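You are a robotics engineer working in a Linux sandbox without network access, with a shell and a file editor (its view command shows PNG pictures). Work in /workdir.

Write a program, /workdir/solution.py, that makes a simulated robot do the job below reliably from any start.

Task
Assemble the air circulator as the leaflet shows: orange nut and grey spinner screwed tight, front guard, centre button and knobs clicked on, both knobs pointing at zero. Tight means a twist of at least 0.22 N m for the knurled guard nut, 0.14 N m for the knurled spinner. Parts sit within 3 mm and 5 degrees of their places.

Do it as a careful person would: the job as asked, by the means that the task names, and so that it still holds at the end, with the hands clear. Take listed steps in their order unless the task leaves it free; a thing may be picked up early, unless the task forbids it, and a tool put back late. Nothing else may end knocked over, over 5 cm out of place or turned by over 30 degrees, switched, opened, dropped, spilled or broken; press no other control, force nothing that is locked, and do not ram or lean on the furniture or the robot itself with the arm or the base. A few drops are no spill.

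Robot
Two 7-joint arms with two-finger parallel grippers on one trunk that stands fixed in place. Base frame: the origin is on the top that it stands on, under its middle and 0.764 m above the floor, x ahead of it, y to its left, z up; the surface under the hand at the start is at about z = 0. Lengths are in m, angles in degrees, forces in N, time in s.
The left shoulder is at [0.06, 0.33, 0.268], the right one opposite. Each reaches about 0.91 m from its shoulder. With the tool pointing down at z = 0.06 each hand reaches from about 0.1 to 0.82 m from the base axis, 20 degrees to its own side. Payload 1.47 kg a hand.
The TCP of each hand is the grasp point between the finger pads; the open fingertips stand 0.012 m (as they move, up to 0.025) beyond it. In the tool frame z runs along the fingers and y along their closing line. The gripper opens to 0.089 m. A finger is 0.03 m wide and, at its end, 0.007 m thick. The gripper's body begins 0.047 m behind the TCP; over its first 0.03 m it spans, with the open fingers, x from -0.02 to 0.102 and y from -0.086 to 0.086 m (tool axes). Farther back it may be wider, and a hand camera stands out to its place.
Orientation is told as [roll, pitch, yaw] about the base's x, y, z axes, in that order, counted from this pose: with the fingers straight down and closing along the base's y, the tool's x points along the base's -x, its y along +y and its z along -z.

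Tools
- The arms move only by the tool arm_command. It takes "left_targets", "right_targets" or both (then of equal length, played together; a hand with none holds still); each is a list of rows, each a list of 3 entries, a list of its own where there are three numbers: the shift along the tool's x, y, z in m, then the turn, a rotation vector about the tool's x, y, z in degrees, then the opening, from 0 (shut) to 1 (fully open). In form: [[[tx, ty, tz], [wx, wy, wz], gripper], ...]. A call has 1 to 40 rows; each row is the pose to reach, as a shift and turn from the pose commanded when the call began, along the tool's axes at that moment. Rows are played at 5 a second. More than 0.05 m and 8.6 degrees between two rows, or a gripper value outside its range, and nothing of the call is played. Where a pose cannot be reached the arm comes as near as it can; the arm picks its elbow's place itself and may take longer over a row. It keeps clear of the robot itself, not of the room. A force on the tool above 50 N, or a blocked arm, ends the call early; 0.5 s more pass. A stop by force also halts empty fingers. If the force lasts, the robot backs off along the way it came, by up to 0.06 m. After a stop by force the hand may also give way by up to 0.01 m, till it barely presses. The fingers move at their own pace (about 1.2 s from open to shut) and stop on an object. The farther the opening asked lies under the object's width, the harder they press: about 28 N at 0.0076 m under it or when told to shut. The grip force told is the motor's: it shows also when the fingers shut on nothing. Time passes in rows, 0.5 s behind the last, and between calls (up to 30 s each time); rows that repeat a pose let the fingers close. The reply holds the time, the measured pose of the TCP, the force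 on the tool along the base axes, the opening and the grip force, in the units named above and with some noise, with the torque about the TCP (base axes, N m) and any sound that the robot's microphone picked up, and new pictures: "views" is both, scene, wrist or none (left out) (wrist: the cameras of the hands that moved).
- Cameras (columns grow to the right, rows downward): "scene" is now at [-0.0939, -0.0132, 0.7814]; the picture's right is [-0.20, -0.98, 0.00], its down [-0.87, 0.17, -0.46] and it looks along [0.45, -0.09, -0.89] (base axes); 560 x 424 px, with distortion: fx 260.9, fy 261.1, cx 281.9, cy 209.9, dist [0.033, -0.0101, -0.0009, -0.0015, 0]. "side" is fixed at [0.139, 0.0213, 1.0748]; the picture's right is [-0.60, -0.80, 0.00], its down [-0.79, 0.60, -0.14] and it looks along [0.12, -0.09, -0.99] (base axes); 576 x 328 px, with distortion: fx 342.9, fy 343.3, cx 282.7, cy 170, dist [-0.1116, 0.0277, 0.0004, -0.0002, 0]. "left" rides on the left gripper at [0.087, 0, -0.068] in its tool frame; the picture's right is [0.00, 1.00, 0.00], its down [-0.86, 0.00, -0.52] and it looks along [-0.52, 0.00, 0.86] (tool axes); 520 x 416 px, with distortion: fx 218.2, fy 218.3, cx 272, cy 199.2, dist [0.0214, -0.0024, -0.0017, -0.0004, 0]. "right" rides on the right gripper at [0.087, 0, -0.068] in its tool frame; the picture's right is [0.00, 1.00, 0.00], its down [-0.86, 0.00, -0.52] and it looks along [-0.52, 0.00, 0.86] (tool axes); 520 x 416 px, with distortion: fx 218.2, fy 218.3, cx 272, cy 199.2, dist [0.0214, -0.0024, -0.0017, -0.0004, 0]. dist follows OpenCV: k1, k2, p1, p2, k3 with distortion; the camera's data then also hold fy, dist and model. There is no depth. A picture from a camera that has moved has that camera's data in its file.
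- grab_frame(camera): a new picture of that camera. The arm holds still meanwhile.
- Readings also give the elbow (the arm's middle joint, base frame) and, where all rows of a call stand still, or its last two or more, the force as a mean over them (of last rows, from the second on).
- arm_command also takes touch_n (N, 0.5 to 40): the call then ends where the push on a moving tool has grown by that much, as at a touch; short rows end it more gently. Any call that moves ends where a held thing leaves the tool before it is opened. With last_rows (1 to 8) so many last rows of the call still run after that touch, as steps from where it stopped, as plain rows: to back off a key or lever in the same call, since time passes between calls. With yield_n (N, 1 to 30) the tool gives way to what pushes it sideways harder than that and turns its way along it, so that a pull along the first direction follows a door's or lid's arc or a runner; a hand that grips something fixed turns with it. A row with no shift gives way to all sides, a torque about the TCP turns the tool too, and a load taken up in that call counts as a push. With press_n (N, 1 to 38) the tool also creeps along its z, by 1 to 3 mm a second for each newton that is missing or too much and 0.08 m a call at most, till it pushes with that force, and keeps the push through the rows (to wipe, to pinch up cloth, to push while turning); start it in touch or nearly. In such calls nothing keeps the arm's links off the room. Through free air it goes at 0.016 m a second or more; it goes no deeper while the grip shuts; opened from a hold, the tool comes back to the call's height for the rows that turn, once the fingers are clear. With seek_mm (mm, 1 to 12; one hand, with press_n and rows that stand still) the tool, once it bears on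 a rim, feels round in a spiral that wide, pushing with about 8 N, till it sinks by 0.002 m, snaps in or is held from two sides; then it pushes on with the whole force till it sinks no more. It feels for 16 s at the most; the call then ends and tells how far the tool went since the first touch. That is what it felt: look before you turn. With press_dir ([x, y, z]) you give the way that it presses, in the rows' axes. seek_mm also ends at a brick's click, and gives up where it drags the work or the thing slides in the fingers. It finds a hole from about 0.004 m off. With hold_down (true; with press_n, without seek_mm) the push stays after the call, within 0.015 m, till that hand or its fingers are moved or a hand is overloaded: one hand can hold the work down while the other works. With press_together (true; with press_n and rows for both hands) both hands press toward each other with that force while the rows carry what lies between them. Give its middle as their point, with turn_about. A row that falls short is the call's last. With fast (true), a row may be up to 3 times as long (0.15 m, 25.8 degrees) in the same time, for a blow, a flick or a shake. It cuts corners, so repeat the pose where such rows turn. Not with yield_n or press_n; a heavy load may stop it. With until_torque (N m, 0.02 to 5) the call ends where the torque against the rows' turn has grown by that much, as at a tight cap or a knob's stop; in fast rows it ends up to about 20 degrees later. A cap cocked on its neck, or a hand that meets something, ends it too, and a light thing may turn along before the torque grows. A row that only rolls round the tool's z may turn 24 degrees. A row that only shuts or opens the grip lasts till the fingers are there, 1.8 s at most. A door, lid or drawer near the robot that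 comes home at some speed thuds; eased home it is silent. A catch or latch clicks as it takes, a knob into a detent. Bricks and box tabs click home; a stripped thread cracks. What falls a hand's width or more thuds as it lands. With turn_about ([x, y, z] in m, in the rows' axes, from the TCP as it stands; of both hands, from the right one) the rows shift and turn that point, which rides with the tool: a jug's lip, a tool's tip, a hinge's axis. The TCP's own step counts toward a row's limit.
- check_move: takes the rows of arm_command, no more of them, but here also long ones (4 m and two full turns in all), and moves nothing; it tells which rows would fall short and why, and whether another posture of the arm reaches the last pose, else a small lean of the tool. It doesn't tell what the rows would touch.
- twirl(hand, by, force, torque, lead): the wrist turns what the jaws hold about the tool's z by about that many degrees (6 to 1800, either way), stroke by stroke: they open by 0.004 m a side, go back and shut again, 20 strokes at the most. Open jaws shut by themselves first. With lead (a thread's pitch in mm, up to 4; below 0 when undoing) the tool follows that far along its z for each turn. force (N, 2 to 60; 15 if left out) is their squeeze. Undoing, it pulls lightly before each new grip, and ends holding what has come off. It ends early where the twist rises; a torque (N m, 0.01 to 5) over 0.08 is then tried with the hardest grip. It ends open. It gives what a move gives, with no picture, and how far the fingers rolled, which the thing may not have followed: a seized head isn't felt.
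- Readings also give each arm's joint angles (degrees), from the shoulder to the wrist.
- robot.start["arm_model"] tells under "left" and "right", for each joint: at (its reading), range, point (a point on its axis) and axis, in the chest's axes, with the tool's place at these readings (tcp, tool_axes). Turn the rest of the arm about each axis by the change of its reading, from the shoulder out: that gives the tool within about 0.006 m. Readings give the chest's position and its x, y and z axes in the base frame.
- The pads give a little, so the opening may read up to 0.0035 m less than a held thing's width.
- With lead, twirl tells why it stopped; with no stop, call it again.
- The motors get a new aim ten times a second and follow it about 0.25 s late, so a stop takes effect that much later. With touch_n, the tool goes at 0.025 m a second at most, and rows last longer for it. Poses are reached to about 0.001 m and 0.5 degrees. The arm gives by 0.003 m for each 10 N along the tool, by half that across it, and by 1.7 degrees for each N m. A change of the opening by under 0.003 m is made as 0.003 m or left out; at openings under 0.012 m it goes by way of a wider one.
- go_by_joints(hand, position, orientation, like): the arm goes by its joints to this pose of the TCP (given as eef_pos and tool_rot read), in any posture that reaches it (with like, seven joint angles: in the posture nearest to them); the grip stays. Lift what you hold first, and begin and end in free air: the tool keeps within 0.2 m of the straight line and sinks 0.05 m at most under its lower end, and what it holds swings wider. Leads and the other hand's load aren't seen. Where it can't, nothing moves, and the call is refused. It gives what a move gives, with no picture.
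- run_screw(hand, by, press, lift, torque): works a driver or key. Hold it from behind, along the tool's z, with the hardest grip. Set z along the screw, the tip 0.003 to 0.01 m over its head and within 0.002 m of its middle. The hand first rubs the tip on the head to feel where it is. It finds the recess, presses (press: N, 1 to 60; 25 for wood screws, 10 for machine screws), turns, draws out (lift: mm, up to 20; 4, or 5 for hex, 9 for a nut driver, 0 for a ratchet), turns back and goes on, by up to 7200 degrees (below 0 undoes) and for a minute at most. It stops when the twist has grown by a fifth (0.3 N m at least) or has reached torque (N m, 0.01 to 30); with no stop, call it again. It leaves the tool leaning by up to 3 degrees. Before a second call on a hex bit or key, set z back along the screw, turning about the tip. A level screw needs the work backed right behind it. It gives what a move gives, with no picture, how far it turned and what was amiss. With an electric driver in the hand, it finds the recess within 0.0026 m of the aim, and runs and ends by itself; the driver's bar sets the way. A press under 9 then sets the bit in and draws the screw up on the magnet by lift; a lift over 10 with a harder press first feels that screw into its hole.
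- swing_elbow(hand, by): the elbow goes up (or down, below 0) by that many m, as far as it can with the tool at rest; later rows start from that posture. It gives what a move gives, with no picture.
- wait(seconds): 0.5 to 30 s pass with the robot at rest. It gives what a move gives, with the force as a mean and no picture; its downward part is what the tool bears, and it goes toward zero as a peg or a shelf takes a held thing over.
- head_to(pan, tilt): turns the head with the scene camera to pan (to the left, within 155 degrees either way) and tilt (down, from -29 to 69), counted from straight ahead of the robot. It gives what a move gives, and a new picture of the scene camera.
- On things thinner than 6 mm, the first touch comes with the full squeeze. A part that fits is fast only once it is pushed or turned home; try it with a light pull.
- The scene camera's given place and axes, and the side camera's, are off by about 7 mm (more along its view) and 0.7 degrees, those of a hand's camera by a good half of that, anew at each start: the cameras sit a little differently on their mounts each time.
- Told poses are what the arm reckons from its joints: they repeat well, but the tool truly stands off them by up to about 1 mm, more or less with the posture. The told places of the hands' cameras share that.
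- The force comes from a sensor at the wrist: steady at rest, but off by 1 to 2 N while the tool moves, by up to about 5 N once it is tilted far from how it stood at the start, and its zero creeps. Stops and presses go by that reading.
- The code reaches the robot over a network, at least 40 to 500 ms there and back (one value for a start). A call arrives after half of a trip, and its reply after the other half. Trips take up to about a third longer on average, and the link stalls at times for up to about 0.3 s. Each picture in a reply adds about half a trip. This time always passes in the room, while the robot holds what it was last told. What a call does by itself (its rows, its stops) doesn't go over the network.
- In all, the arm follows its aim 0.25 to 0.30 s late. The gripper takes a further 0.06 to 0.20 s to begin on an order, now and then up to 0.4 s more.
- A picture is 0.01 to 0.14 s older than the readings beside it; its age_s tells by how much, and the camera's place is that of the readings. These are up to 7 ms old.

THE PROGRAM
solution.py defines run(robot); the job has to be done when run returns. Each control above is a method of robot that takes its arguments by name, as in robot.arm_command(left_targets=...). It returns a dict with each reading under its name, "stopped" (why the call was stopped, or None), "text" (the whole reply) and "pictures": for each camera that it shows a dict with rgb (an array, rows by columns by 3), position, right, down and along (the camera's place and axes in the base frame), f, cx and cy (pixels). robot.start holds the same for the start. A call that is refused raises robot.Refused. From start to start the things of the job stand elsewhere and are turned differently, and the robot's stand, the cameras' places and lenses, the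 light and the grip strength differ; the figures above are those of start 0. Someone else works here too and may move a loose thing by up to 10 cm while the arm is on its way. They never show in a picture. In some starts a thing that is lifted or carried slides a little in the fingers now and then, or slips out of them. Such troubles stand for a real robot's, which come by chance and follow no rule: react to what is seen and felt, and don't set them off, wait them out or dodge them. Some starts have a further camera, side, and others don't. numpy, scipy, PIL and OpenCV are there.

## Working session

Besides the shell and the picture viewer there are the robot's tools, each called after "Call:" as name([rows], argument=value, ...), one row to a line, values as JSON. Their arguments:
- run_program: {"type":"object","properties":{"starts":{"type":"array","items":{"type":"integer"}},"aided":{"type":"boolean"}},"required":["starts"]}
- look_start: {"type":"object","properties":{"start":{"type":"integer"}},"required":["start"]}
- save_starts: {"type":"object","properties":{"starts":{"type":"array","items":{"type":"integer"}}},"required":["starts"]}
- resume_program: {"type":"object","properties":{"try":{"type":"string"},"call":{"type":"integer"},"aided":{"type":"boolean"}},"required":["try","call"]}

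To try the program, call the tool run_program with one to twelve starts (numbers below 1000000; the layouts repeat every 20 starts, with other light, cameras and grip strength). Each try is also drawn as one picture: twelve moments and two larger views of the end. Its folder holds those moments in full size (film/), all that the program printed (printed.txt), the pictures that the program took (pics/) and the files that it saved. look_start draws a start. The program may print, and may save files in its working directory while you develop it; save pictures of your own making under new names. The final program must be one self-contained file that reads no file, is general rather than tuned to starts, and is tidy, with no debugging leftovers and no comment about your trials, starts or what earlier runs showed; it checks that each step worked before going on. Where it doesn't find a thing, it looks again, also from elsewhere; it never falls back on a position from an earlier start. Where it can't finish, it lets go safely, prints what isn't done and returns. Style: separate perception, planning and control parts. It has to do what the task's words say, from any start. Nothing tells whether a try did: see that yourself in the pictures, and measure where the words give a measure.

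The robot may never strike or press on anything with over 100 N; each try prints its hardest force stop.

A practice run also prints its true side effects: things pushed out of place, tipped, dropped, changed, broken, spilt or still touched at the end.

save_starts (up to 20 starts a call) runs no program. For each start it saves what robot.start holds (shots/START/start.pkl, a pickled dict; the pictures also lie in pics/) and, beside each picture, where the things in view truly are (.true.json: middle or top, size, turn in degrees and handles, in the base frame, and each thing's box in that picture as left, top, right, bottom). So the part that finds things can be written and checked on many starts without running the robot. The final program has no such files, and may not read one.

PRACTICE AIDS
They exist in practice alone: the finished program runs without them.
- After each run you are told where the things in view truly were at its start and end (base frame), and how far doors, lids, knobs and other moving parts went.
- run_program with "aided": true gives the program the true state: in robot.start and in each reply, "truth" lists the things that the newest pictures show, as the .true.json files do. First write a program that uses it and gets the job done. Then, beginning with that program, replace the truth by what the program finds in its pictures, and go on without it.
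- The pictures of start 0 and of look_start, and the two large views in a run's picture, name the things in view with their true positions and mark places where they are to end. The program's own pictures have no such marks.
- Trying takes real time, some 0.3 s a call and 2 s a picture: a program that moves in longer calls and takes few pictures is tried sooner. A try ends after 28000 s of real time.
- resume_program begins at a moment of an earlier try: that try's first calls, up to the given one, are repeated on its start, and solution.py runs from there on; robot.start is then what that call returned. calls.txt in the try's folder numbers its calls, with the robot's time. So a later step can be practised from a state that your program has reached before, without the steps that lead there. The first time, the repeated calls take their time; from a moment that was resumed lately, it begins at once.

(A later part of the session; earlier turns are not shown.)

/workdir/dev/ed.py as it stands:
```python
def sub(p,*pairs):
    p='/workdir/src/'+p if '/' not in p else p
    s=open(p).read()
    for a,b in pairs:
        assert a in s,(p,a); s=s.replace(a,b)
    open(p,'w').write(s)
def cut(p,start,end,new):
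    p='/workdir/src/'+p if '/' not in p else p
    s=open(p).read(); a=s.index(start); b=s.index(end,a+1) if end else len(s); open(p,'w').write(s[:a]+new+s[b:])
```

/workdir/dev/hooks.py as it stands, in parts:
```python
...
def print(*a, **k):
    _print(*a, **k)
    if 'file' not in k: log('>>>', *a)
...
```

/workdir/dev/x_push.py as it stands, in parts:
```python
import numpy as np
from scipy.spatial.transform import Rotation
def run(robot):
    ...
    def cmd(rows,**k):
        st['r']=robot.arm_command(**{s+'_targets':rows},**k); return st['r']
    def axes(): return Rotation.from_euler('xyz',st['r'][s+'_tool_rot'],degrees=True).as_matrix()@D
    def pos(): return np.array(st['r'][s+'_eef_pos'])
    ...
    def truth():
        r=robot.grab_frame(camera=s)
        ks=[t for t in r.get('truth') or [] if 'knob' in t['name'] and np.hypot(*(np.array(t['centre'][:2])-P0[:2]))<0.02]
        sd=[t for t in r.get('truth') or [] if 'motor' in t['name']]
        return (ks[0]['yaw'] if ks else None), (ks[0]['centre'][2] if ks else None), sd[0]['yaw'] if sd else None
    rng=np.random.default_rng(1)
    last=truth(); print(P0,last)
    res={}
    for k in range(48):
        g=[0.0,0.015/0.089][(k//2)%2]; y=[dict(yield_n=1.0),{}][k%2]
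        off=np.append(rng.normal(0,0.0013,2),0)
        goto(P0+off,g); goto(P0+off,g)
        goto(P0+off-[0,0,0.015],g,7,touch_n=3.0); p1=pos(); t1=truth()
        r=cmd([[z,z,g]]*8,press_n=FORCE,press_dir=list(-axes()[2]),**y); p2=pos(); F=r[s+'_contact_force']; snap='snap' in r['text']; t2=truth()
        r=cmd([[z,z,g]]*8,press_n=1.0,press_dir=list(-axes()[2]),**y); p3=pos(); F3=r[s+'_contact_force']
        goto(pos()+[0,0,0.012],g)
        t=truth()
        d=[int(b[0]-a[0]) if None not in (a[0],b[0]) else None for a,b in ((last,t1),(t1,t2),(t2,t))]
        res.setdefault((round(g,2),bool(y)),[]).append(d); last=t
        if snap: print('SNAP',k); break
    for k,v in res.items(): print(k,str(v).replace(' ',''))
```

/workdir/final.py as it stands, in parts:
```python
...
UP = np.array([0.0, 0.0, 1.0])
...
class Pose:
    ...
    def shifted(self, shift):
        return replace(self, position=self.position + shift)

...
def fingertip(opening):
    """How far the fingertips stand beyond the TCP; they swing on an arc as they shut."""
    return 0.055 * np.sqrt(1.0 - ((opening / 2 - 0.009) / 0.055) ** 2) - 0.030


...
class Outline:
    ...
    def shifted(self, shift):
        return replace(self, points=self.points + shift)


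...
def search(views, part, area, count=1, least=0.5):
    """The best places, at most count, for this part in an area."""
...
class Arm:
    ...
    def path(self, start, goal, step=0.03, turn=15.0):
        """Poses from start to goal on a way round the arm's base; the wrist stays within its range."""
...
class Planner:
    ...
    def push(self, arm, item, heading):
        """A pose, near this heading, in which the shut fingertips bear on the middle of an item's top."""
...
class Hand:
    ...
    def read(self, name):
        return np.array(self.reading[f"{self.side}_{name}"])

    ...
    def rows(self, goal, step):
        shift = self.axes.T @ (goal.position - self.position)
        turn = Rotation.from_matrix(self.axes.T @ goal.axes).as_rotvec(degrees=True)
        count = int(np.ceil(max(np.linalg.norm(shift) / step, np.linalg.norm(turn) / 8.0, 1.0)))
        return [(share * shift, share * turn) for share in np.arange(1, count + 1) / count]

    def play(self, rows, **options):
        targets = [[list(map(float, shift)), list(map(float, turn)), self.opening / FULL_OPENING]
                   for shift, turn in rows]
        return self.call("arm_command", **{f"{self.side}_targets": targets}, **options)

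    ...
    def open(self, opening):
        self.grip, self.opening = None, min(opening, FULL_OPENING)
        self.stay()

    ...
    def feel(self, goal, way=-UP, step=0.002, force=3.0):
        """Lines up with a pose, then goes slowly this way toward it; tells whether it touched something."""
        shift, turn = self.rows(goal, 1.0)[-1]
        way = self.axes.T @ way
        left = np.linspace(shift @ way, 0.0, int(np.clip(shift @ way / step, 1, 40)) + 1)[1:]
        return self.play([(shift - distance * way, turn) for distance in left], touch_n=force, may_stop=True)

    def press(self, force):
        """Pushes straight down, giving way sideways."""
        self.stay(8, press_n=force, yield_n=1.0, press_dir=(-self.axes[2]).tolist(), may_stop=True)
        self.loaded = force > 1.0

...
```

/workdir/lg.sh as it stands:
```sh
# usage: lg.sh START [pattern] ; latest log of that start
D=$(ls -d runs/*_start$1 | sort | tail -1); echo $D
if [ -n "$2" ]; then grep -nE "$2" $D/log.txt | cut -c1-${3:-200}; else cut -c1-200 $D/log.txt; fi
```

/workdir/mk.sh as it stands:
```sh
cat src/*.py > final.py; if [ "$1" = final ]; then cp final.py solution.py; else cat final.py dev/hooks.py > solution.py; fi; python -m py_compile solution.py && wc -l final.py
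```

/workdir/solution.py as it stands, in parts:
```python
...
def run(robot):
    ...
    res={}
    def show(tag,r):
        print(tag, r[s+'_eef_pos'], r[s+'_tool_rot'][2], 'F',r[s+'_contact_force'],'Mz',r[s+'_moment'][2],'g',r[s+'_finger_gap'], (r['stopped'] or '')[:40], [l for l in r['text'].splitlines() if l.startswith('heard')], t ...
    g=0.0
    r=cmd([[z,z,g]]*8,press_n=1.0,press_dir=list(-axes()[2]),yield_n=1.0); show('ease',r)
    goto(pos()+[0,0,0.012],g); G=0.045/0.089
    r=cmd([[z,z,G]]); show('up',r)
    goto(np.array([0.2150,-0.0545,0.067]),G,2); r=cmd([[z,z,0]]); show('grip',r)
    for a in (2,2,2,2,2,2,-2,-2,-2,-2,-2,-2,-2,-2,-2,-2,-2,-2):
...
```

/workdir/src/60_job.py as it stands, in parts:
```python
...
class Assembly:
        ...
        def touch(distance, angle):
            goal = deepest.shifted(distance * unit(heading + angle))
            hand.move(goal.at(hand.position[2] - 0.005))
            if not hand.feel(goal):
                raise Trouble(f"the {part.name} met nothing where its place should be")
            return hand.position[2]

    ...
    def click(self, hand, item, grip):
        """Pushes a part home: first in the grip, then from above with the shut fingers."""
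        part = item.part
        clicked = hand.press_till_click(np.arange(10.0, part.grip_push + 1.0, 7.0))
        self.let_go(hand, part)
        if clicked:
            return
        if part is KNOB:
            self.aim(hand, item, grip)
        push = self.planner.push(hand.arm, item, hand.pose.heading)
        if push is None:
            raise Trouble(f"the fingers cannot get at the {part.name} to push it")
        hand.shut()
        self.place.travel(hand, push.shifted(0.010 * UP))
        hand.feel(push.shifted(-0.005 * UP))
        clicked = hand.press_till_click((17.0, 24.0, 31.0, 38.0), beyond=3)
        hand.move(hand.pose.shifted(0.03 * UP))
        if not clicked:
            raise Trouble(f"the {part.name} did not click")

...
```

Call:
resume_program(try="038_start88", call=146, aided=true)

```text
start 88: the program ran to its end; ended at 221 s after 45 calls; force stops 0; side effects: sf knob0 is still touched; picture: runs/041_start88/film.png
truly, at the start (base frame, m): fan motor stand middle [0.289, -0.077, 0.082], turned -84.0 degrees; rear fan guard middle [0.41, 0.195, 0.032], turned -90.0 degrees; fan rotor middle [0.254, 0.082, 0.022], turned -90.0 degrees; knurled guard nut middle [0.355, -0.205, 0.015], turned -90.0 degrees; knurled spinner middle [0.26, -0.205, 0.019], turned -90.0 degrees; front fan guard middle [0.41, -0.35, 0.038], turned -90.0 degrees; centre button middle [0.255, -0.28, 0.017], turned -90.0 degrees; fan control knob middle [0.255, 0.21, 0.018], turned -90.0 degrees; fan control knob middle [0.255, -0.37, 0.018], turned -90.0 degrees; air circulator leaflet middle [0.635, 0.0, 0.133], turned -90.0 degrees; right tool box catch middle [0.338, -0.727, 0.132], turned to 0.0 degrees (shut 0.0, open 100.0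); air circulator kit board middle [0.345, -0.08, 0.005], turned -90.0 degrees; spray bottle trigger middle [0.667, -0.616, 0.225], turned to -0.0 degrees (shut 0.0, open 20.0); left tool box catch middle [0.562, -0.727, 0.132], turned to 0.0 degrees (shut 0.0, open 100.0); rubber mallet middle [0.36, -0.55, 0.029], turned 6.0 degrees; tape measure middle [0.62, -0.275, 0.033], turned -60.0 degrees
truly, at the end (base frame, m): fan motor stand middle [0.288, -0.078, 0.082], turned -82.0 degrees; rear fan guard middle [0.41, 0.195, 0.032], turned -90.0 degrees; fan rotor middle [0.254, 0.081, 0.022], turned -90.0 degrees; knurled guard nut middle [0.355, -0.205, 0.015], turned -90.0 degrees; knurled spinner middle [0.26, -0.205, 0.019], turned -90.0 degrees; front fan guard middle [0.41, -0.35, 0.038], turned -90.0 degrees; centre button middle [0.255, -0.28, 0.017], turned -90.0 degrees; fan control knob middle [0.216, -0.056, 0.046], turned -75.0 degrees; fan control knob middle [0.255, -0.37, 0.018], turned -90.0 degrees; air circulator kit board middle [0.345, -0.08, 0.005], turned -90.0 degrees; right tool box catch middle [0.338, -0.727, 0.132], turned to 0.0 degrees (shut 0.0, open 100.0); yellow t-shirt middle [0.076, -0.727, 0.011], its own corners (two of the hem, then the upper outer ends) [[0.186, -0.7, 0.013], [0.185, -0.775, 0.008], [0.106, -0.794, 0.009], [0.105, -0.664, 0.011]], the middle of its top edge [0.188, -0.723, 0.009], 29% lying open; air circulator leaflet middle [0.635, 0.0, 0.133], turned -90.0 degrees; tool box lid middle [0.45, -0.837, 0.166], turned to -0.0 degrees (shut 0.0, open 105.0)
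truly, parts that move: right tool box catch turns from 0 (shut) to 100 (open) degrees: 0 at the start, 0 to 0 on the way, 0 at the end; spray bottle trigger turns from 0 (shut) to 20 (open) degrees: -0 at the start, -0 to -0 on the way, -0 at the end; left tool box catch turns from 0 (shut) to 100 (open) degrees: 0 at the start, 0 to 0 on the way, 0 at the end; tool box lid turns from 0 (shut) to 105 (open) degrees: -0 at the start, -0 to -0 on the way, -0 at the end
[ 0.2156 -0.0561  0.0783] (-77.0, 0.046, -84.0)
ease [0.214, -0.0524, 0.0788] 130.3 F [0.3, 0.2, 0.9] Mz -0.01 g 0.0  [] (-77.0, 0.046, -84.0)
up [0.214, -0.0524, 0.0908] 130.3 F [0.2, -0.3, 0.1] Mz -0.01 g 0.0453  [] (-77.0, 0.046, -84.0)
grip [0.2159, -0.0539, 0.0672] 130.4 F [1.7, 2.3, 1.3] Mz 0.0 g 0.0267  [] (-77.0, 0.046, -84.0)
turn 2 [0.2158, -0.0537, 0.0672] 128.7 F [1.8, 2.3, 1.1] Mz 0.29 g 0.0267  [] (-78.0, 0.046, -84.0)
turn 2 [0.216, -0.0539, 0.0672] 127.0 F [2.3, 2.2, 1.4] Mz 0.35 g 0.0267  [] (-78.0, 0.046, -84.0)
turn 2 [0.2158, -0.0538, 0.0672] 125.2 F [1.8, 2.6, 1.5] Mz 0.5 g 0.0267  [] (-78.0, 0.046, -84.0)
turn 2 [0.2157, -0.0535, 0.0671] 123.2 F [1.8, 2.7, 1.7] Mz 0.47 g 0.0267  [] (-78.0, 0.046, -84.0)
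turn 2 [0.2157, -0.0534, 0.0671] 121.1 F [2.3, 2.8, 1.8] Mz 0.28 g 0.0267  [] (-78.0, 0.046, -84.0)
turn 2 [0.2157, -0.0534, 0.0671] 118.7 F [2.2, 2.6, 1.3] Mz 0.25 g 0.0267  [] (-78.0, 0.046, -84.0)
turn -2 [0.215, -0.0544, 0.067] 119.9 F [1.2, 2.5, 1.3] Mz -0.21 g 0.0267  [] (-77.0, 0.046, -83.0)
turn -2 [0.2147, -0.0552, 0.067] 121.8 F [0.9, 0.1, 0.6] Mz -0.32 g 0.0267  [] (-76.0, 0.046, -83.0)
turn -2 [0.2146, -0.0552, 0.067] 123.5 F [0.5, 0.3, 0.8] Mz -0.37 g 0.0267  [] (-76.0, 0.046, -83.0)
turn -2 [0.2144, -0.0556, 0.0672] 125.0 F [0.1, -1.2, 0.1] Mz -0.53 g 0.0267  [] (-75.0, 0.046, -82.0)
turn -2 [0.2141, -0.0552, 0.0672] 127.2 F [-1.8, -1.7, 0.6] Mz -0.5 g 0.0267  [] (-75.0, 0.046, -82.0)
turn -2 [0.2139, -0.0551, 0.0669] 129.2 F [-2.0, -0.4, 0.9] Mz -0.49 g 0.0267  [] (-75.0, 0.046, -82.0)
turn -2 [0.2137, -0.0551, 0.0669] 131.6 F [-2.1, -0.2, 1.1] Mz -0.31 g 0.0267  [] (-75.0, 0.046, -82.0)
turn -2 [0.2138, -0.0552, 0.0669] 133.5 F [-2.5, -1.3, 0.7] Mz -0.26 g 0.0267  [] (-76.0, 0.046, -82.0)
turn -2 [0.2139, -0.0553, 0.067] 135.4 F [-2.3, -1.1, 0.8] Mz -0.32 g 0.0264  [] (-75.0, 0.046, -82.0)
turn -2 [0.2139, -0.0555, 0.067] 137.6 F [-2.1, -0.8, 1.0] Mz -0.38 g 0.0264  [] (-75.0, 0.046, -82.0)
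turn -2 [0.2136, -0.0554, 0.067] 139.4 F [-2.4, -0.3, 1.4] Mz -0.38 g 0.0264  [] (-75.0, 0.046, -82.0)
turn -2 [0.2138, -0.0555, 0.067] 141.3 F [-2.1, -0.7, 1.1] Mz -0.41 g 0.0267  [] (-75.0, 0.046, -82.0)
```

```bash
cd /workdir && python - <<'E'
s=open('dev/x_push.py').read()
a=s.index("    for k in range(48):")
s=s[:a]+'''    def show(tag,r):
        print(tag, r[s+'_eef_pos'], r[s+'_tool_rot'], 'F',r[s+'_contact_force'],'M',r[s+'_moment'], (r['stopped'] or '')[:40], [l for l in r['text'].splitlines() if l.startswith('heard')], truth())
    g=0.0
    for f in (4,7,10,12,14,16,18,20):
        r=cmd([[z,z,g]]*8,press_n=float(f),press_dir=list(-axes()[2]),yield_n=1.0); show('push',r)
        if 'snap' in r['text']: break
'''
open('solution.py','w').write(s.replace('SIDE','left').replace('FRC','14.0'))
E
```

```text
(no output)
```

Call:
resume_program(try="038_start88", call=145, aided=true)

```text
start 88: the program ran to its end; ended at 207 s after 15 calls; force stops 0; side effects: sf knob0 is still touched; picture: runs/042_start88/film.png
truly, at the start (base frame, m): fan motor stand middle [0.289, -0.077, 0.082], turned -84.0 degrees; rear fan guard middle [0.41, 0.195, 0.032], turned -90.0 degrees; fan rotor middle [0.254, 0.082, 0.022], turned -90.0 degrees; knurled guard nut middle [0.355, -0.205, 0.015], turned -90.0 degrees; knurled spinner middle [0.26, -0.205, 0.019], turned -90.0 degrees; front fan guard middle [0.41, -0.35, 0.038], turned -90.0 degrees; centre button middle [0.255, -0.28, 0.017], turned -90.0 degrees; fan control knob middle [0.255, 0.21, 0.018], turned -90.0 degrees; fan control knob middle [0.255, -0.37, 0.018], turned -90.0 degrees; air circulator leaflet middle [0.635, 0.0, 0.133], turned -90.0 degrees; right tool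 box catch middle [0.338, -0.727, 0.132], turned to 0.0 degrees (shut 0.0, open 100.0); air circulator kit board middle [0.345, -0.08, 0.005], turned -90.0 degrees; spray bottle trigger middle [0.667, -0.616, 0.225], turned to -0.0 degrees (shut 0.0, open 20.0); left tool box catch middle [0.562, -0.727, 0.132], turned to 0.0 degrees (shut 0.0, open 100.0); rubber mallet middle [0.36, -0.55, 0.029], turned 6.0 degrees; tape measure middle [0.62, -0.275, 0.033], turned -60.0 degrees
truly, at the end (base frame, m): fan motor stand middle [0.288, -0.077, 0.082], turned -84.0 degrees; rear fan guard middle [0.41, 0.195, 0.032], turned -90.0 degrees; fan rotor middle [0.254, 0.081, 0.022], turned -90.0 degrees; knurled guard nut middle [0.355, -0.205, 0.015], turned -90.0 degrees; knurled spinner middle [0.26, -0.205, 0.019], turned -90.0 degrees; front fan guard middle [0.41, -0.35, 0.038], turned -90.0 degrees; centre button middle [0.255, -0.28, 0.017], turned -90.0 degrees; fan control knob middle [0.217, -0.054, 0.046], turned -75.0 degrees; fan control knob middle [0.255, -0.37, 0.018], turned -90.0 degrees; air circulator kit board middle [0.345, -0.08, 0.005], turned -90.0 degrees; right tool box catch middle [0.338, -0.727, 0.132], turned to 0.0 degrees (shut 0.0, open 100.0); air circulator leaflet middle [0.635, 0.0, 0.133], turned -90.0 degrees; yellow t-shirt middle [0.076, -0.727, 0.011], its own corners (two of the hem, then the upper outer ends) [[0.186, -0.7, 0.013], [0.185, -0.775, 0.008], [0.106, -0.794, 0.009], [0.105, -0.664, 0.011]], the middle of its top edge [0.188, -0.723, 0.009], 29% lying open; tool box lid middle [0.45, -0.837, 0.166], turned to -0.0 degrees (shut 0.0, open 105.0)
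truly, parts that move: right tool box catch turns from 0 (shut) to 100 (open) degrees: 0 at the start, 0 to 0 on the way, 0 at the end; spray bottle trigger turns from 0 (shut) to 20 (open) degrees: -0 at the start, -0 to -0 on the way, -0 at the end; left tool box catch turns from 0 (shut) to 100 (open) degrees: 0 at the start, 0 to 0 on the way, 0 at the end; tool box lid turns from 0 (shut) to 105 (open) degrees: -0 at the start, -0 to -0 on the way, -0 at the end
[ 0.2152 -0.0558  0.0796] (-80.0, 0.047, -84.0)
push [0.2157, -0.0562, 0.0795] [0.3, 0.3, 130.4] F [0.3, 1.2, 5.2] M [0.02, 0.16, -0.02]  [] (-75.0, 0.047, -84.0)
push [0.2154, -0.0562, 0.0795] [0.3, 0.5, 130.4] F [1.1, 0.4, 6.5] M [0.01, 0.12, -0.02]  [] (-75.0, 0.047, -84.0)
push [0.2153, -0.0564, 0.0794] [0.4, 0.1, 130.4] F [-0.3, 1.5, 11.6] M [0.05, 0.04, -0.01]  [] (-75.0, 0.047, -84.0)
push [0.2152, -0.0563, 0.0793] [0.2, 0.3, 130.4] F [-0.6, 0.3, 13.0] M [0.05, 0.05, -0.01]  [] (-75.0, 0.047, -84.0)
push [0.2151, -0.0564, 0.0793] [0.2, 0.3, 130.4] F [0.2, 1.5, 15.0] M [0.09, 0.01, -0.01]  [] (-75.0, 0.047, -84.0)
push [0.2151, -0.0563, 0.0792] [0.2, 0.4, 130.4] F [0.2, 0.4, 16.1] M [0.04, 0.04, -0.01]  [] (-75.0, 0.047, -84.0)
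push [0.2154, -0.056, 0.0785] [0.1, 0.0, 130.4] F [-0.1, 1.7, 18.5] M [0.05, 0.06, -0.01]  ['heard: snap'] (-75.0, 0.046, -84.0)
```

```bash
cd /workdir && sed 's/SIDE/left/; s/FRC/9.0/; s/0.0013/0.001/' dev/x_push.py | sed "s/r=cmd(\[\[z,z,g\]\]\*8,press_n=1.0,press_dir=list(-axes()\[2\]),\*\*y)/r=cmd([[z,z,g]]*8,press_n=1.0,press_dir=list(-axes()[2]))/" > solution.py; grep -n "press_n=1.0" solution.py
```

```text
29:        r=cmd([[z,z,g]]*8,press_n=1.0,press_dir=list(-axes()[2])); p3=pos(); F3=r[s+'_contact_force']
```

Call:
resume_program(try="038_start88", call=144, aided=true)

```text
start 88: the program ran to its end; ended at 655 s after 433 calls; force stops 0; side effects: none; picture: runs/043_start88/film.png
truly, at the start (base frame, m): fan motor stand middle [0.289, -0.077, 0.082], turned -84.0 degrees; rear fan guard middle [0.41, 0.195, 0.032], turned -90.0 degrees; fan rotor middle [0.254, 0.082, 0.022], turned -90.0 degrees; knurled guard nut middle [0.355, -0.205, 0.015], turned -90.0 degrees; knurled spinner middle [0.26, -0.205, 0.019], turned -90.0 degrees; front fan guard middle [0.41, -0.35, 0.038], turned -90.0 degrees; centre button middle [0.255, -0.28, 0.017], turned -90.0 degrees; fan control knob middle [0.255, 0.21, 0.018], turned -90.0 degrees; fan control knob middle [0.255, -0.37, 0.018], turned -90.0 degrees; air circulator leaflet middle [0.635, 0.0, 0.133], turned -90.0 degrees; right tool box catch middle [0.338, -0.727, 0.132], turned to 0.0 degrees (shut 0.0, open 100.0); air circulator kit board middle [0.345, -0.08, 0.005], turned -90.0 degrees; spray bottle trigger middle [0.667, -0.616, 0.225], turned to -0.0 degrees (shut 0.0, open 20.0); left tool box catch middle [0.562, -0.727, 0.132], turned to 0.0 degrees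 (shut 0.0, open 100.0); rubber mallet middle [0.36, -0.55, 0.029], turned 6.0 degrees; tape measure middle [0.62, -0.275, 0.033], turned -60.0 degrees
truly, at the end (base frame, m): fan motor stand middle [0.289, -0.078, 0.082], turned -83.0 degrees; rear fan guard middle [0.41, 0.194, 0.032], turned -90.0 degrees; fan rotor middle [0.255, 0.081, 0.022], turned -90.0 degrees; knurled guard nut middle [0.355, -0.206, 0.015], turned -90.0 degrees; knurled spinner middle [0.26, -0.206, 0.019], turned -90.0 degrees; front fan guard middle [0.41, -0.351, 0.038], turned -90.0 degrees; centre button middle [0.255, -0.281, 0.017], turned -90.0 degrees; fan control knob middle [0.217, -0.055, 0.047], turned -123.0 degrees; fan control knob middle [0.255, -0.371, 0.018], turned -90.0 degrees; air circulator kit board middle [0.345, -0.081, 0.005], turned -90.0 degrees; right tool box catch middle [0.338, -0.727, 0.132], turned to 0.0 degrees (shut 0.0, open 100.0); air circulator leaflet middle [0.635, 0.0, 0.133], turned -90.0 degrees; yellow t-shirt middle [0.076, -0.727, 0.011], its own corners (two of the hem, then the upper outer ends) [[0.186, -0.7, 0.013], [0.185, -0.775, 0.008], [0.106, -0.794, 0.009], [0.105, -0.664, 0.011]], the middle of its top edge [0.188, -0.723, 0.009], 29% lying open; tool box lid middle [0.45, -0.837, 0.166], turned to -0.0 degrees (shut 0.0, open 105.0)
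truly, parts that move: right tool box catch turns from 0 (shut) to 100 (open) degrees: 0 at the start, 0 to 0 on the way, 0 at the end; spray bottle trigger turns from 0 (shut) to 20 (open) degrees: -0 at the start, -0 to -0 on the way, -0 at the end; left tool box catch turns from 0 (shut) to 100 (open) degrees: 0 at the start, 0 to 0 on the way, 0 at the end; tool box lid turns from 0 (shut) to 105 (open) degrees: -0 at the start, -0 to -0 on the way, -0 at the end
[ 0.2149 -0.0556  0.0906] (-84.0, 0.047, -84.0)
(0.0, True) [[2,0,0],[0,-1,0],[1,0,0],[0,0,-3],[0,0,-3],[1,0,0],[0,0,0],[0,0,-1],[0,0,-4],[1,0,-1],[0,0,0],[1,0,0]]
(0.0, False) [[0,0,0],[0,0,0],[0,0,0],[0,0,0],[0,1,0],[0,0,0],[0,0,-1],[0,0,-1],[0,0,1],[-1,0,0],[0,0,0],[0,0,1]]
(0.17, True) [[0,1,-1],[0,0,2],[0,0,-1],[0,0,-3],[-2,0,3],[0,0,-4],[-1,0,-4],[0,1,-3],[0,0,-2],[1,0,-3],[-1,0,-4],[0,-1,-3]]
(0.17, False) [[0,0,0],[0,0,0],[0,0,0],[0,0,-1],[0,-1,0],[0,0,-1],[-1,0,0],[0,0,0],[0,0,-1],[-1,0,-1],[0,0,0],[0,0,0]]
```

```bash
cd /workdir && python - <<'E'
s=open('dev/x_push.py').read()
a=s.index("    for k in range(48):")
s=s[:a]+'''    def go(p,A,g,n=1,**k):
        d=axes().T@(p-pos()); w=Rotation.from_matrix(axes().T@A).as_rotvec(degrees=True)
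        n=max(n,int(np.linalg.norm(w)/8)+1)
        if k: return cmd([[list(d*(i+1)/n),list(w),g] for i in range(n)],**k)
        return cmd([[list(d*(i+1)/n),list(w*(i+1)/n),g] for i in range(n)])
    G=0.043/0.089
    def press(f,g,**y): return cmd([[z,z,g]]*8,press_n=f,press_dir=list(-axes()[2]),**y)
    for k in range(44):
        settle=k%2
        A=A0@Rotation.from_rotvec([0,SGN*7,0],degrees=True).as_matrix()
        P=np.array([0.2147,-0.0535,0.068])+np.append(rng.normal(0,0.0007,2),0)
        go(P+[0,0,0.025],A,G); cmd([[z,z,G]]); go(P,A,G,2); cmd([[z,z,0]])
        a=float(np.clip(-84-truth()[0]+rng.normal(0,4),-8,8))
        go(pos(),Rotation.from_euler('z',a,degrees=True).as_matrix()@axes(),0)
        if settle: press(7.0,0,yield_n=1.0); press(1.0,0,yield_n=1.0)
        cmd([[z,z,G]]); go(pos()+[0,0,0.025],axes(),G,2); cmd([[z,z,0]])
        off=np.append(rng.normal(0,0.001,2),0); d=[]
        for j in range(2):
            go(P0+off,A0,0); go(P0+off,A0,0); t0=truth()
            go(P0+off-[0,0,0.015],A0,0,7,touch_n=3.0); r=press(8.0,0); t1=truth()
            press(1.0,0); go(pos()+[0,0,0.012],A0,0)
            d.append(int(t1[0]-t0[0]))
        res.setdefault(settle,[]).append(d)
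        if t1[1]<0.0465: print('low',k,t1)
    print(st['r'][s+'_tool_rot'], A[:,0])
    for k,v in res.items(): print(k,str(v).replace(' ',''))
'''
open('dev/x_push2.py','w').write(s)
open('solution.py','w').write(s.replace('SIDE','left').replace('FRC','14.0').replace('SGN','SG').replace('import numpy as np','import numpy as np\nSG=-1'))
import numpy as np
from scipy.spatial.transform import Rotation
A0=Rotation.from_euler('xyz',[0,0,130.3],degrees=True).as_matrix()@np.diag([-1.,1,-1])
A=A0@Rotation.from_rotvec([0,-7,0],degrees=True).as_matrix()
print(np.degrees(np.arcsin(-A[2,0])))
E
```

```text
7.0
```

Call:
resume_program(try="038_start88", call=144, aided=true)

```text
start 88: the program ran to its end; ended at 1536 s after 1145 calls; force stops 0; side effects: none; picture: runs/044_start88/film.png
truly, at the start (base frame, m): fan motor stand middle [0.289, -0.077, 0.082], turned -84.0 degrees; rear fan guard middle [0.41, 0.195, 0.032], turned -90.0 degrees; fan rotor middle [0.254, 0.082, 0.022], turned -90.0 degrees; knurled guard nut middle [0.355, -0.205, 0.015], turned -90.0 degrees; knurled spinner middle [0.26, -0.205, 0.019], turned -90.0 degrees; front fan guard middle [0.41, -0.35, 0.038], turned -90.0 degrees; centre button middle [0.255, -0.28, 0.017], turned -90.0 degrees; fan control knob middle [0.255, 0.21, 0.018], turned -90.0 degrees; fan control knob middle [0.255, -0.37, 0.018], turned -90.0 degrees; air circulator leaflet middle [0.635, 0.0, 0.133], turned -90.0 degrees; right tool box catch middle [0.338, -0.727, 0.132], turned to 0.0 degrees (shut 0.0, open 100.0); air circulator kit board middle [0.345, -0.08, 0.005], turned -90.0 degrees; spray bottle trigger middle [0.667, -0.616, 0.225], turned to -0.0 degrees (shut 0.0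, open 20.0); left tool box catch middle [0.562, -0.727, 0.132], turned to 0.0 degrees (shut 0.0, open 100.0); rubber mallet middle [0.36, -0.55, 0.029], turned 6.0 degrees; tape measure middle [0.62, -0.275, 0.033], turned -60.0 degrees
truly, at the end (base frame, m): fan motor stand middle [0.287, -0.077, 0.082], turned -84.0 degrees; rear fan guard middle [0.41, 0.194, 0.032], turned -90.0 degrees; fan rotor middle [0.255, 0.08, 0.022], turned -90.0 degrees; knurled guard nut middle [0.356, -0.206, 0.015], turned -90.0 degrees; knurled spinner middle [0.261, -0.206, 0.019], turned -90.0 degrees; front fan guard middle [0.411, -0.351, 0.038], turned -90.0 degrees; centre button middle [0.256, -0.281, 0.017], turned -90.0 degrees; fan control knob middle [0.216, -0.054, 0.047], turned -85.0 degrees; fan control knob middle [0.256, -0.371, 0.018], turned -90.0 degrees; air circulator kit board middle [0.346, -0.081, 0.005], turned -90.0 degrees; right tool box catch middle [0.338, -0.727, 0.132], turned to 0.0 degrees (shut 0.0, open 100.0); air circulator leaflet middle [0.635, 0.0, 0.133], turned -90.0 degrees; yellow t-shirt middle [0.076, -0.727, 0.011], its own corners (two of the hem, then the upper outer ends) [[0.186, -0.7, 0.013], [0.185, -0.775, 0.008], [0.106, -0.794, 0.009], [0.105, -0.664, 0.011]], the middle of its top edge [0.188, -0.723, 0.009], 29% lying open; tool box lid middle [0.45, -0.837, 0.166], turned to -0.0 degrees (shut 0.0, open 105.0)
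truly, parts that move: right tool box catch turns from 0 (shut) to 100 (open) degrees: 0 at the start, 0 to 0 on the way, 0 at the end; spray bottle trigger turns from 0 (shut) to 20 (open) degrees: -0 at the start, -0 to -0 on the way, -0 at the end; left tool box catch turns from 0 (shut) to 100 (open) degrees: 0 at the start, 0 to 0 on the way, 0 at the end; tool box lid turns from 0 (shut) to 105 (open) degrees: -0 at the start, -0 to -0 on the way, -0 at the end
[ 0.2149 -0.0556  0.0906] (-84.0, 0.047, -84.0)
[0.0, -0.1, 130.4] [ 0.64331206 -0.75556093 -0.12360129]
0 [[1,1],[2,0],[0,0],[0,1],[0,0],[0,1],[0,0],[1,0],[1,0],[1,0],[-1,-1],[0,0],[0,0],[0,0],[0,0],[0,1],[0,0],[0,0],[0,0],[0,2],[0,0],[0,0]]
1 [[0,0],[0,0],[0,0],[0,0],[-1,2],[1,0],[0,0],[0,0],[0,0],[0,-1],[0,0],[1,-1],[1,0],[-1,1],[0,0],[1,0],[0,-2],[0,0],[0,1],[0,0],[0,0],[0,0]]
```

```bash
cd /workdir && python - <<'E'
s=open('dev/x_push.py').read()
a=s.index("    for k in range(48):")
s=s[:a]+'''    def show(tag,r):
        print(tag, r['clock'], r[s+'_eef_pos'], r[s+'_tool_rot'], 'F',r[s+'_contact_force'],'M',r[s+'_moment'], truth())
    for k in range(4): show('wait',robot.wait(seconds=0.5))
    for f in (2,4,7):
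        r=cmd([[z,z,0]]*8,press_n=float(f),press_dir=list(-axes()[2])); show('push',r)
    for f in (7,7):
        r=cmd([[z,z,0]]*8,press_n=float(f),press_dir=list(-axes()[2]),yield_n=1.0); show('push yield',r)
'''
open('solution.py','w').write(s.replace('SIDE','left').replace('FRC','14.0'))
E
```

```text
(no output)
```

Call:
resume_program(try="038_start88", call=145, aided=true)

```text
start 88: the program ran to its end; ended at 207 s after 19 calls; force stops 0; side effects: sf knob0 is still touched; picture: runs/045_start88/film.png
truly, at the start (base frame, m): fan motor stand middle [0.289, -0.077, 0.082], turned -84.0 degrees; rear fan guard middle [0.41, 0.195, 0.032], turned -90.0 degrees; fan rotor middle [0.254, 0.082, 0.022], turned -90.0 degrees; knurled guard nut middle [0.355, -0.205, 0.015], turned -90.0 degrees; knurled spinner middle [0.26, -0.205, 0.019], turned -90.0 degrees; front fan guard middle [0.41, -0.35, 0.038], turned -90.0 degrees; centre button middle [0.255, -0.28, 0.017], turned -90.0 degrees; fan control knob middle [0.255, 0.21, 0.018], turned -90.0 degrees; fan control knob middle [0.255, -0.37, 0.018], turned -90.0 degrees; air circulator leaflet middle [0.635, 0.0, 0.133], turned -90.0 degrees; right tool box catch middle [0.338, -0.727, 0.132], turned to 0.0 degrees (shut 0.0, open 100.0); air circulator kit board middle [0.345, -0.08, 0.005], turned -90.0 degrees; spray bottle trigger middle [0.667, -0.616, 0.225], turned to -0.0 degrees (shut 0.0, open 20.0); left tool box catch middle [0.562, -0.727, 0.132], turned to 0.0 degrees (shut 0.0, open 100.0); rubber mallet middle [0.36, -0.55, 0.029], turned 6.0 degrees; tape measure middle [0.62, -0.275, 0.033], turned -60.0 degrees
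truly, at the end (base frame, m): fan motor stand middle [0.288, -0.077, 0.082], turned -84.0 degrees; rear fan guard middle [0.41, 0.195, 0.032], turned -90.0 degrees; fan rotor middle [0.254, 0.081, 0.022], turned -90.0 degrees; knurled guard nut middle [0.355, -0.205, 0.015], turned -90.0 degrees; knurled spinner middle [0.26, -0.205, 0.019], turned -90.0 degrees; front fan guard middle [0.41, -0.35, 0.038], turned -90.0 degrees; centre button middle [0.255, -0.28, 0.017], turned -90.0 degrees; fan control knob middle [0.217, -0.054, 0.047], turned -62.0 degrees; fan control knob middle [0.255, -0.37, 0.018], turned -90.0 degrees; air circulator kit board middle [0.345, -0.08, 0.005], turned -90.0 degrees; right tool box catch middle [0.338, -0.727, 0.132], turned to 0.0 degrees (shut 0.0, open 100.0); air circulator leaflet middle [0.635, 0.0, 0.133], turned -90.0 degrees; yellow t-shirt middle [0.076, -0.727, 0.011], its own corners (two of the hem, then the upper outer ends) [[0.186, -0.7, 0.013], [0.185, -0.775, 0.008], [0.106, -0.794, 0.009], [0.105, -0.664, 0.011]], the middle of its top edge [0.188, -0.723, 0.009], 29% lying open; tool box lid middle [0.45, -0.837, 0.166], turned to -0.0 degrees (shut 0.0, open 105.0)
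truly, parts that move: right tool box catch turns from 0 (shut) to 100 (open) degrees: 0 at the start, 0 to 0 on the way, 0 at the end; spray bottle trigger turns from 0 (shut) to 20 (open) degrees: -0 at the start, -0 to -0 on the way, -0 at the end; left tool box catch turns from 0 (shut) to 100 (open) degrees: 0 at the start, 0 to 0 on the way, 0 at the end; tool box lid turns from 0 (shut) to 105 (open) degrees: -0 at the start, -0 to -0 on the way, -0 at the end
[ 0.2152 -0.0558  0.0796] (-80.0, 0.047, -84.0)
wait 190.8 [0.2152, -0.0558, 0.0797] [0.3, 0.3, 130.3] F [0.4, 0.0, 0.5] M [0.01, 0.06, -0.01] (-71.0, 0.047, -84.0)
wait 192.1 [0.2153, -0.0559, 0.0797] [0.3, 0.3, 130.3] F [0.4, 0.0, 0.8] M [0.01, 0.07, -0.02] (-71.0, 0.047, -84.0)
wait 193.4 [0.2153, -0.0559, 0.0797] [0.3, 0.3, 130.3] F [0.2, 0.4, 1.2] M [0.03, 0.08, -0.02] (-68.0, 0.047, -84.0)
wait 194.6 [0.2153, -0.0559, 0.0797] [0.3, 0.3, 130.3] F [0.4, 0.2, 0.8] M [-0.01, 0.07, -0.01] (-66.0, 0.047, -84.0)
push 197.0 [0.2153, -0.056, 0.0797] [0.3, 0.3, 130.3] F [-0.1, -0.1, 1.3] M [0.07, 0.0, -0.01] (-62.0, 0.047, -84.0)
push 199.4 [0.2154, -0.0565, 0.0798] [0.2, 0.2, 130.4] F [-0.3, 1.0, 3.3] M [0.06, 0.03, -0.01] (-62.0, 0.047, -84.0)
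push 201.8 [0.2155, -0.0566, 0.0797] [0.2, 0.2, 130.4] F [-1.2, 3.0, 7.8] M [0.12, 0.07, -0.01] (-62.0, 0.047, -84.0)
push yield 204.2 [0.2151, -0.0561, 0.0797] [0.3, 0.6, 130.3] F [0.6, -0.6, 5.9] M [0.0, 0.03, -0.02] (-62.0, 0.047, -84.0)
push yield 206.6 [0.2151, -0.0567, 0.0797] [0.1, -0.1, 130.3] F [0.9, 0.4, 7.8] M [0.12, 0.08, -0.01] (-62.0, 0.047, -84.0)
```

```bash
cd /workdir && python - <<'E'
exec(open('dev/ed.py').read())
sub('src/60_job.py',
("""        hand.feel(push.shifted(-0.005 * UP))
        clicked""","""        hand.bear_on(push)
        clicked"""))
sub('src/50_hand.py',
("""    def press(self, force):
""","""    def bear_on(self, goal):
        \"\"\"Goes down onto something at this pose and at once a little farther, since a light thing wanders under a bare touch.\"\"\"
        self.play(self.rows(goal.shifted(-0.003 * UP), 0.004), may_stop=True)

    def press(self, force):
"""))
E
for s in 60 63 73 75 81 85 86 88 90 92 97 99; do echo "== $s"; sh lg.sh $s 'click\.feel' 130 | grep -v '^runs' | awk '{print $3,$4,$7,$8,$9,$10}' | tr '\n' ';'; echo; done; python - <<'E'
import sys; sys.path.insert(0,'/workdir')
import final as f
for p in (f.KNOB,f.FRONT_GUARD,f.BUTTON): print(p.name,p.rests,p.seat,p.click_top,p.grip_push, 0.009+p.rests+p.click_top+f.fingertip(0.0))
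E
```

```text
== 60
r knob:mount.click.feel 0.2013 -0.0754 0.0798] h-50.4;r knob:mount.click.feel 0.2027 -0.139 0.0798] h150.7;centre:mount.click.feel arm_co7 -0.1077 0.2275] h39.8 l-0.1;
== 63
l knob:mount.click.feel 0.0321 0.0801] h97.5 l0.1;r knob:mount.click.feel 0.0177 0.0801] h137.4 l-0.2;l centre:mount.click.feel 0.1297 0.2277] h-29.8 l0.0;
== 73
r knob:mount.click.feel 0.2931 -0.1624 0.08 ];r knob:mount.click.feel 0.2908 -0.223 0.08 ];r centre:mount.click.feel 0.3972 -0.201 0.2278] h20.3;
== 75
r knob:mount.click.feel 0.2726 -0.0944 0.0802] h4.7;l knob:mount.click.feel 0.2642 -0.1549 0.0799] h-26.0;centre:mount.click.feel arm_co7 -0.1381 0.2278] h30.5 l0.2;
== 81
l knob:mount.click.feel 0.0795 0.08 ] h31.8;r knob:mount.click.feel 0.0179 0.0801] h60.9 l0.3;centre:mount.click.feel arm_co7 0.2279] h50.4 l0.4 F[-0.1;
== 85
l knob:mount.click.feel 0.0718 0.0802] h29.5 l0.1;r knob:mount.click.feel 0.0102 0.0805] h39.7 l-0.1;centre:mount.click.feel arm_co7 0.2283] h49.9 l0.4 F[-0.1;
== 86
l knob:mount.click.feel 0.2484 -0.0386 0.0801] h-57.8;r knob:mount.click.feel 0.2482 -0.1007 0.0793] h-29.6;centre:mount.click.feel arm_co7 -0.0726 0.2271] h40.0 l-0.0;
== 88

== 90
r knob:mount.click.feel 0.244 -0.1401 0.0803] h29.6;r knob:mount.click.feel 0.2347 -0.2007 0.082 ];r centre:mount.click.feel 0.3502 -0.1735 0.2281] h29.7;
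== 92
r knob:mount.click.feel 0.1006 0.0803] h29.3 l0.1;l knob:mount.click.feel 0.0402 0.08 ] h-10.6;r centre:mount.click.feel 0.0682 0.2279] h60.0 l-0.1;
== 97
l knob:mount.click.feel 0.0463 0.0802] h30.6 l0.1;r knob:mount.click.feel 0.2809 -0.0159 0.0801] h39.1;centre:mount.click.feel arm_co7 0.2279] h50.3 l-0.3 F[0.1;
== 99
l knob:mount.click.feel 0.0597 0.08 ] h20.4;r knob:mount.click.feel 0.2475 -0.0021 0.0801] h60.0;centre:mount.click.feel arm_co7 0.2283] h49.9 l0.2 F[-0.1;
knob 0.0297 0.0285 0.017 0.0 0.07995863986500215
front guard 0.13 0.129 0.058 38.0 0.22125863986500216
centre button 0.1795 0.178 0.015 17.0 0.22775863986500217grep: runs/045_start88/log.txt: No such file or directory
```

```bash
cd /workdir && for s in 60 63 73 75 81 85 86 88 90 92 97 99; do echo "== $s $(grep -v '^cpu' runs/038_start$s/printed.txt | tr '\n' ' ' | cut -c1-330)"; done; sh lg.sh 63 'centre' 190 | grep -v go_by | head -30; sh lg.sh 85 'rotor' 190 | grep -v go_by | head -30
```

```text
== 60 The air circulator is assembled. 
== 63 Trying again: the fingers did not close on the centre button. The air circulator is assembled. 
== 73 The air circulator is assembled. 
== 75 The air circulator is assembled. 
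== 81 The air circulator is assembled. 
== 85 Trying again: the fingers did not close on the rotor. The air circulator is assembled. 
== 86 The air circulator is assembled. 
== 88 The air circulator is assembled. 
== 90 The air circulator is assembled. 
== 92 The air circulator is assembled. 
== 97 The air circulator is assembled. 
== 99 The air circulator is assembled. 
runs/038_start63
207:        PLAN centre button right lean 0.0 pick 40 put 50 cost 0.8
494:        PLAN centre button right lean 0.0 pick 40 put 50 cost 0.8
496:       look 063_centre_inspect_stand.pkl 
498: 905.7 r centre:mount.grasp arm_co1  [0.4486 0.1298 0.2627] h49.8 l-0.1 F[ 0.4 -0.2 -0.1] Mz0.0 g0.0601 q3 3
502: 911.5 r centre:mount.grasp.travel arm_co5  [ 0.2483 -0.1665  0.1353] h40.0 l0.3 F[-0.1 -0.2  0.4] Mz-0.01 g0.0601 q3 1
503:       look 064_centre_locate.pkl 
505: 912.9 r centre:mount.grasp arm_co3  [ 0.2459 -0.1668  0.0705] h40.1 l-0.2 F[ 0.4 -0.2  0.4] Mz0.0 g0.0601 q3 2
506:       look 065_centre_locate.pkl 
508: 915.3 r centre:grasp.close_on.feel arm_co8  [ 0.2451 -0.167   0.0354] h40.0 l-0.2 F[-0.1  0.1  0.3] Mz0.0 g0.0601 q3 2
509: 917.1 r centre:mount.grasp.close_on arm_co1  [ 0.2451 -0.167   0.0353] h40.0 l-0.2 F[0.  0.  0.4] Mz0.0 g0.0 q3 2
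510:>>> Trying again: the fingers did not close on the centre button.
511: 918.3 r centre:recover.free arm_co1  [ 0.245  -0.167   0.0353] h40.0 l-0.2 F[ 0.2 -0.1  0.2] Mz0.01 g0.0121 q3 2
512: 920.2 r centre:recover.travel arm_co6  [ 0.2456 -0.1663  0.2456] h40.0 l-0.0 F[ 0.3 -0.3  0.3] Mz0.01 g0.0121 q3 1
516:       look 066_centre_recover.pkl 
517:       look 067_centre_inspect_stand.pkl 
522: 929.6 r centre:recover.find.travel arm_co2  [ 0.245  -0.1671  0.1998] h41.4 l0.1 F[ 0.2 -0.3  0.2] Mz0.0 g0.0121 q3 -0
523:       look 068_centre_find.pkl 
525:        PLAN centre button left lean 0.0 pick 290 put 330 cost 0.0
526: 931.2 r centre:mount.park.travel arm_co3  [ 0.2454 -0.167   0.3055] h41.4 l-0.1 F[ 0.  -0.5 -0.3] Mz0.01 g0.0121 q3 0
539: 949.5 l centre:mount.travel arm_co2  [0.4482 0.1282 0.263 ] h-29.7 l-0.3 F[-0.7  0.4  0.5] Mz-0.01 g0.046 q3 2
540:       look 069_centre_inspect_stand.pkl 
542: 950.9 l centre:mount.grasp arm_co1  [0.4483 0.1283 0.2629] h-29.7 l-0.3 F[-0.7  0.3  0.5] Mz0.0 g0.0601 q3 2
546: 956.1 l centre:mount.grasp.travel arm_co5  [ 0.2148 -0.1136  0.1358] h-70.3 l0.3 F[-0.7  0.6  0.5] Mz0.0 g0.0601 q3 17
547:       look 070_centre_locate.pkl 
549: 957.5 l centre:mount.grasp arm_co3  [ 0.2117 -0.1128  0.0701] h-69.8 l-0.1 F[-0.7  0.5  0.5] Mz0.0 g0.0601 q3 16
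550:       look 071_centre_locate.pkl 
552: 959.9 l centre:grasp.close_on.feel arm_co8  [ 0.2113 -0.1119  0.0364] h-69.8 l-0.1 F[-0.7  0.3  0.7] Mz0.0 g0.0601 q3 15
553: 961.4 l centre:mount.grasp.close_on arm_co1  [ 0.2115 -0.1124  0.0365] h-70.3 l-0.0 F[-0.4  0.2  0.8] Mz-0.01 g0.0371 q3 15
554:       look 072_centre_grasp.pkl held est-true [-1.6207  1.9372 -0.0002] tilt 0 yaw -7.3
runs/038_start85
70:        items [('knob', ([0.26, 0.332], 0.75)), ('knob', ([0.255, -0.246], 0.74)), ('rear ', ([0.414, 0.316], 0.76)), ('guard', ([0.356, -0.084], 1.0)), ('rotor', ([0.261, 0.208], 0.76)),
219:        PLAN rotor left lean 7.0 pick 340 put 320 cost 1.1
352:        PLAN rotor left lean 7.0 pick 340 put 320 cost 1.1
353: 628.4 r rotor:mount.park.travel arm_co3  [0.3602 0.0406 0.3046] h71.3 l0.4 F[ 0.6 -0.6 -0.4] Mz0.01 g0.0676 q3 26
369: 653.1 l rotor:mount.travel arm_co3  [0.3587 0.0404 0.2407] h-39.7 l6.9 F[-0.6  0.1  0.1] Mz0.01 g0.02 q3 -0
370:       look 047_rotor_inspect_stand.pkl 
372: 654.9 l rotor:mount.grasp arm_co1  [0.3598 0.0406 0.2407] h-39.7 l6.9 F[-0.6 -0.3 -0.2] Mz0.01 g0.06 q3 -0
375: 658.6 l rotor:mount.grasp.travel arm_co2  [0.271  0.2045 0.1541] h-20.0 l7.1 F[-0.5  0.5 -0.2] Mz0.02 g0.06 q3 1
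376:       look 048_rotor_locate.pkl 
378: 660.0 l rotor:mount.grasp arm_co3  [0.2612 0.2062 0.0893] h-20.0 l7.3 F[-0.6  0.2 -0.1] Mz0.02 g0.06 q3 2
379:       look 049_rotor_locate.pkl 
381: 662.5 l rotor:grasp.close_on.feel arm_co8  [0.2575 0.2068 0.0546] h-20.1 l6.8 F[-0.1  0.3 -0.2] Mz0.02 g0.06 q3 2
382: 664.3 l rotor:mount.grasp.close_on arm_co1  [0.2576 0.2071 0.0545] h-20.0 l6.8 F[-0.9  0.1 -0.4] Mz0.02 g0.0 q3 2
383:>>> Trying again: the fingers did not close on the rotor.
384: 665.6 l rotor:recover.free arm_co1  [0.2576 0.2071 0.0545] h-20.0 l6.8 F[-0.7  0.1 -0.5] Mz0.02 g0.012 q3 2
385: 667.1 l rotor:recover.travel arm_co4  [0.2568 0.2075 0.2047] h-20.0 l6.6 F[-0.9  0.3 -0.1] Mz0.01 g0.012 q3 2
388:       look 050_rotor_recover.pkl 
390:       look 051_rotor_inspect_stand.pkl 
394: 675.0 l rotor:recover.find.travel arm_co1  [0.258  0.2067 0.2005] h-31.8 l0.2 F[-0.4  0.  -0.5] Mz0.02 g0.012 q3 1
395:       look 052_rotor_find.pkl 
397:        PLAN rotor left lean 0.0 pick 340 put 320 cost 0.0
398: 676.3 l rotor:mount.travel arm_co1  [0.2578 0.2067 0.2153] h-31.8 l0.1 F[ 0.   0.3 -0.4] Mz0.02 g0.012 q3 1
401:       look 053_rotor_inspect_stand.pkl 
403: 681.6 l rotor:mount.grasp arm_co1  [0.3615 0.0411 0.2389] h-40.1 l0.2 F[-0.4  0.2 -0.2] Mz0.02 g0.0596 q3 3
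406: 686.1 l rotor:mount.grasp.travel arm_co3  [0.2997 0.2631 0.1528] h-19.8 l-0.0 F[-0.4 -0.2  0. ] Mz0.03 g0.0596 q3 0
407:       look 054_rotor_locate.pkl 
409: 687.7 l rotor:mount.grasp arm_co3  [0.3012 0.2653 0.0877] h-19.8 l-0.0 F[-0.1 -0.1  0.1] Mz0.01 g0.0596 q3 0
410:       look 055_rotor_locate.pkl 
412: 690.2 l rotor:grasp.close_on.feel arm_co8  [0.3008 0.2641 0.0534] h-20.2 l-0.0 F[-0.3 -0.2  0.5] Mz0.02 g0.0596 q3 0
```

```bash
cd /workdir && cat > dev/t_sum.py <<'E'
import sys,glob,re,os
for d in sorted(glob.glob(sys.argv[1])):
    if not os.path.exists(d+'/log.txt'): continue
    L=open(d+'/log.txt').read().splitlines()
    pecks=[];cur=None;tw={};maxF=0;clicks=[];twirls={};minq=1;last=''
    for l in L:
        m=re.match(r'\s*([\d.]+) (\w) (\w+):(\S+) ',l)
        if m:
            part,step=m.group(3),m.group(4)
            if step.endswith('put_on.feel'):
                if cur!=part or 'put_on' not in last: pecks.append([part[:2],0]); cur=part
                pecks[-1][1]+=1
            last=step
            f=re.search(r'F\[(.*?)\]',l)
            if f: maxF=max(maxF,sum(float(x)**2 for x in f.group(1).split())**.5)
            if 'tighten' in step:
                z=re.search(r'Mz(-?[\d.]+)',l); tw.setdefault(part[:2],[]).append(float(z.group(1)))
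            if 'twirl' in l: twirls.setdefault(part[:2],[]).append('s' if 'stopped' in l else '.')
            if 'snap' in l: clicks.append(part[:2]+str(round(float(f.group(1).split()[2]))))
            if 'crack' in l or 'thud' in l: clicks.append('!!'+l[-30:])
        m=re.search(r'stand \[.*q([\d.]+)',l)
        if m: minq=min(minq,float(m.group(1)))
    t=[re.match(r'\s*([\d.]+) ',l) for l in L]; t=[x for x in t if x]
    print(os.path.basename(d)[4:], ' '.join(f'{p}{n-1}' for p,n in pecks),'|',' '.join(f"{k}:{''.join(twirls.get(k,''))}{max(v):.2f}" for k,v in tw.items()),'|',' '.join(clicks),f'| F{maxF:.0f} q{minq} t{t[-1].group(1)}')
E
python dev/t_sum.py 'runs/038_*'
```

```text
start60 kn4 re1 gu1 ro1 sp1 fr1 ce1 | gu:.....s0.40 sp:...s0.20 | kn37 kn31 fr30 ce24 | F37 q0.48 t1066.8
start63 kn3 re1 gu1 ro1 sp1 fr1 ce1 | gu:.....s0.38 sp:...s0.24 | kn31 kn29 fr23 ce38 | F38 q0.49 t1020.0
start73 kn3 re1 gu1 ro1 sp1 fr1 ce1 | gu:.....s0.36 sp:...s0.21 | kn29 kn32 fr24 ce38 | F38 q0.57 t965.9
start75 kn3 re1 gu1 ro1 sp1 fr1 ce1 | gu:.....s0.36 sp:...s0.24 | kn30 kn32 fr24 ce31 | F32 q0.49 t1046.0
start81 kn3 re1 gu1 ro1 sp1 fr1 ce1 | gu:.....s0.35 sp:...s0.35 | kn17 kn31 fr31 ce30 | F31 q0.54 t1140.8
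start85 kn3 re1 gu1 ro1 sp1 fr1 ce1 | gu:.....s0.43 sp:...s0.28 | kn23 kn31 fr35 ce31 | F35 q0.53 t1063.4
start86 kn3 re8 gu1 ro1 sp1 fr1 ce1 | gu:.....s0.44 sp:...s0.23 | kn32 kn18 fr24 ce30 | F32 q0.5 t1099.7
start88 kn6 re2 gu1 ro1 sp1 fr1 ce1 | gu:......s0.38 sp:...s0.26 | kn18 kn31 fr37 ce37 | F37 q0.46 t1041.9
start90 kn3 re1 gu1 ro1 sp1 fr1 ce1 | gu:s.....s0.33 sp:...s0.22 | kn25 kn20 fr23 ce30 | F30 q0.51 t986.3
start92 kn3 re2 gu1 ro1 sp1 fr1 ce1 | gu:.....s0.34 sp:...s0.25 | kn16 kn26 fr24 ce24 | F26 q0.49 t1017.5
start97 kn3 re2 gu1 ro1 sp1 fr1 ce1 | gu:.....s0.38 sp:...s0.24 | kn18 kn24 fr22 ce32 | F32 q0.45 t1053.7
start99 kn3 re1 gu1 ro1 sp1 fr1 ce1 | gu:......s0.37 sp:...s0.22 | kn30 kn30 fr23 ce23 | F30 q0.55 t1206.5
```

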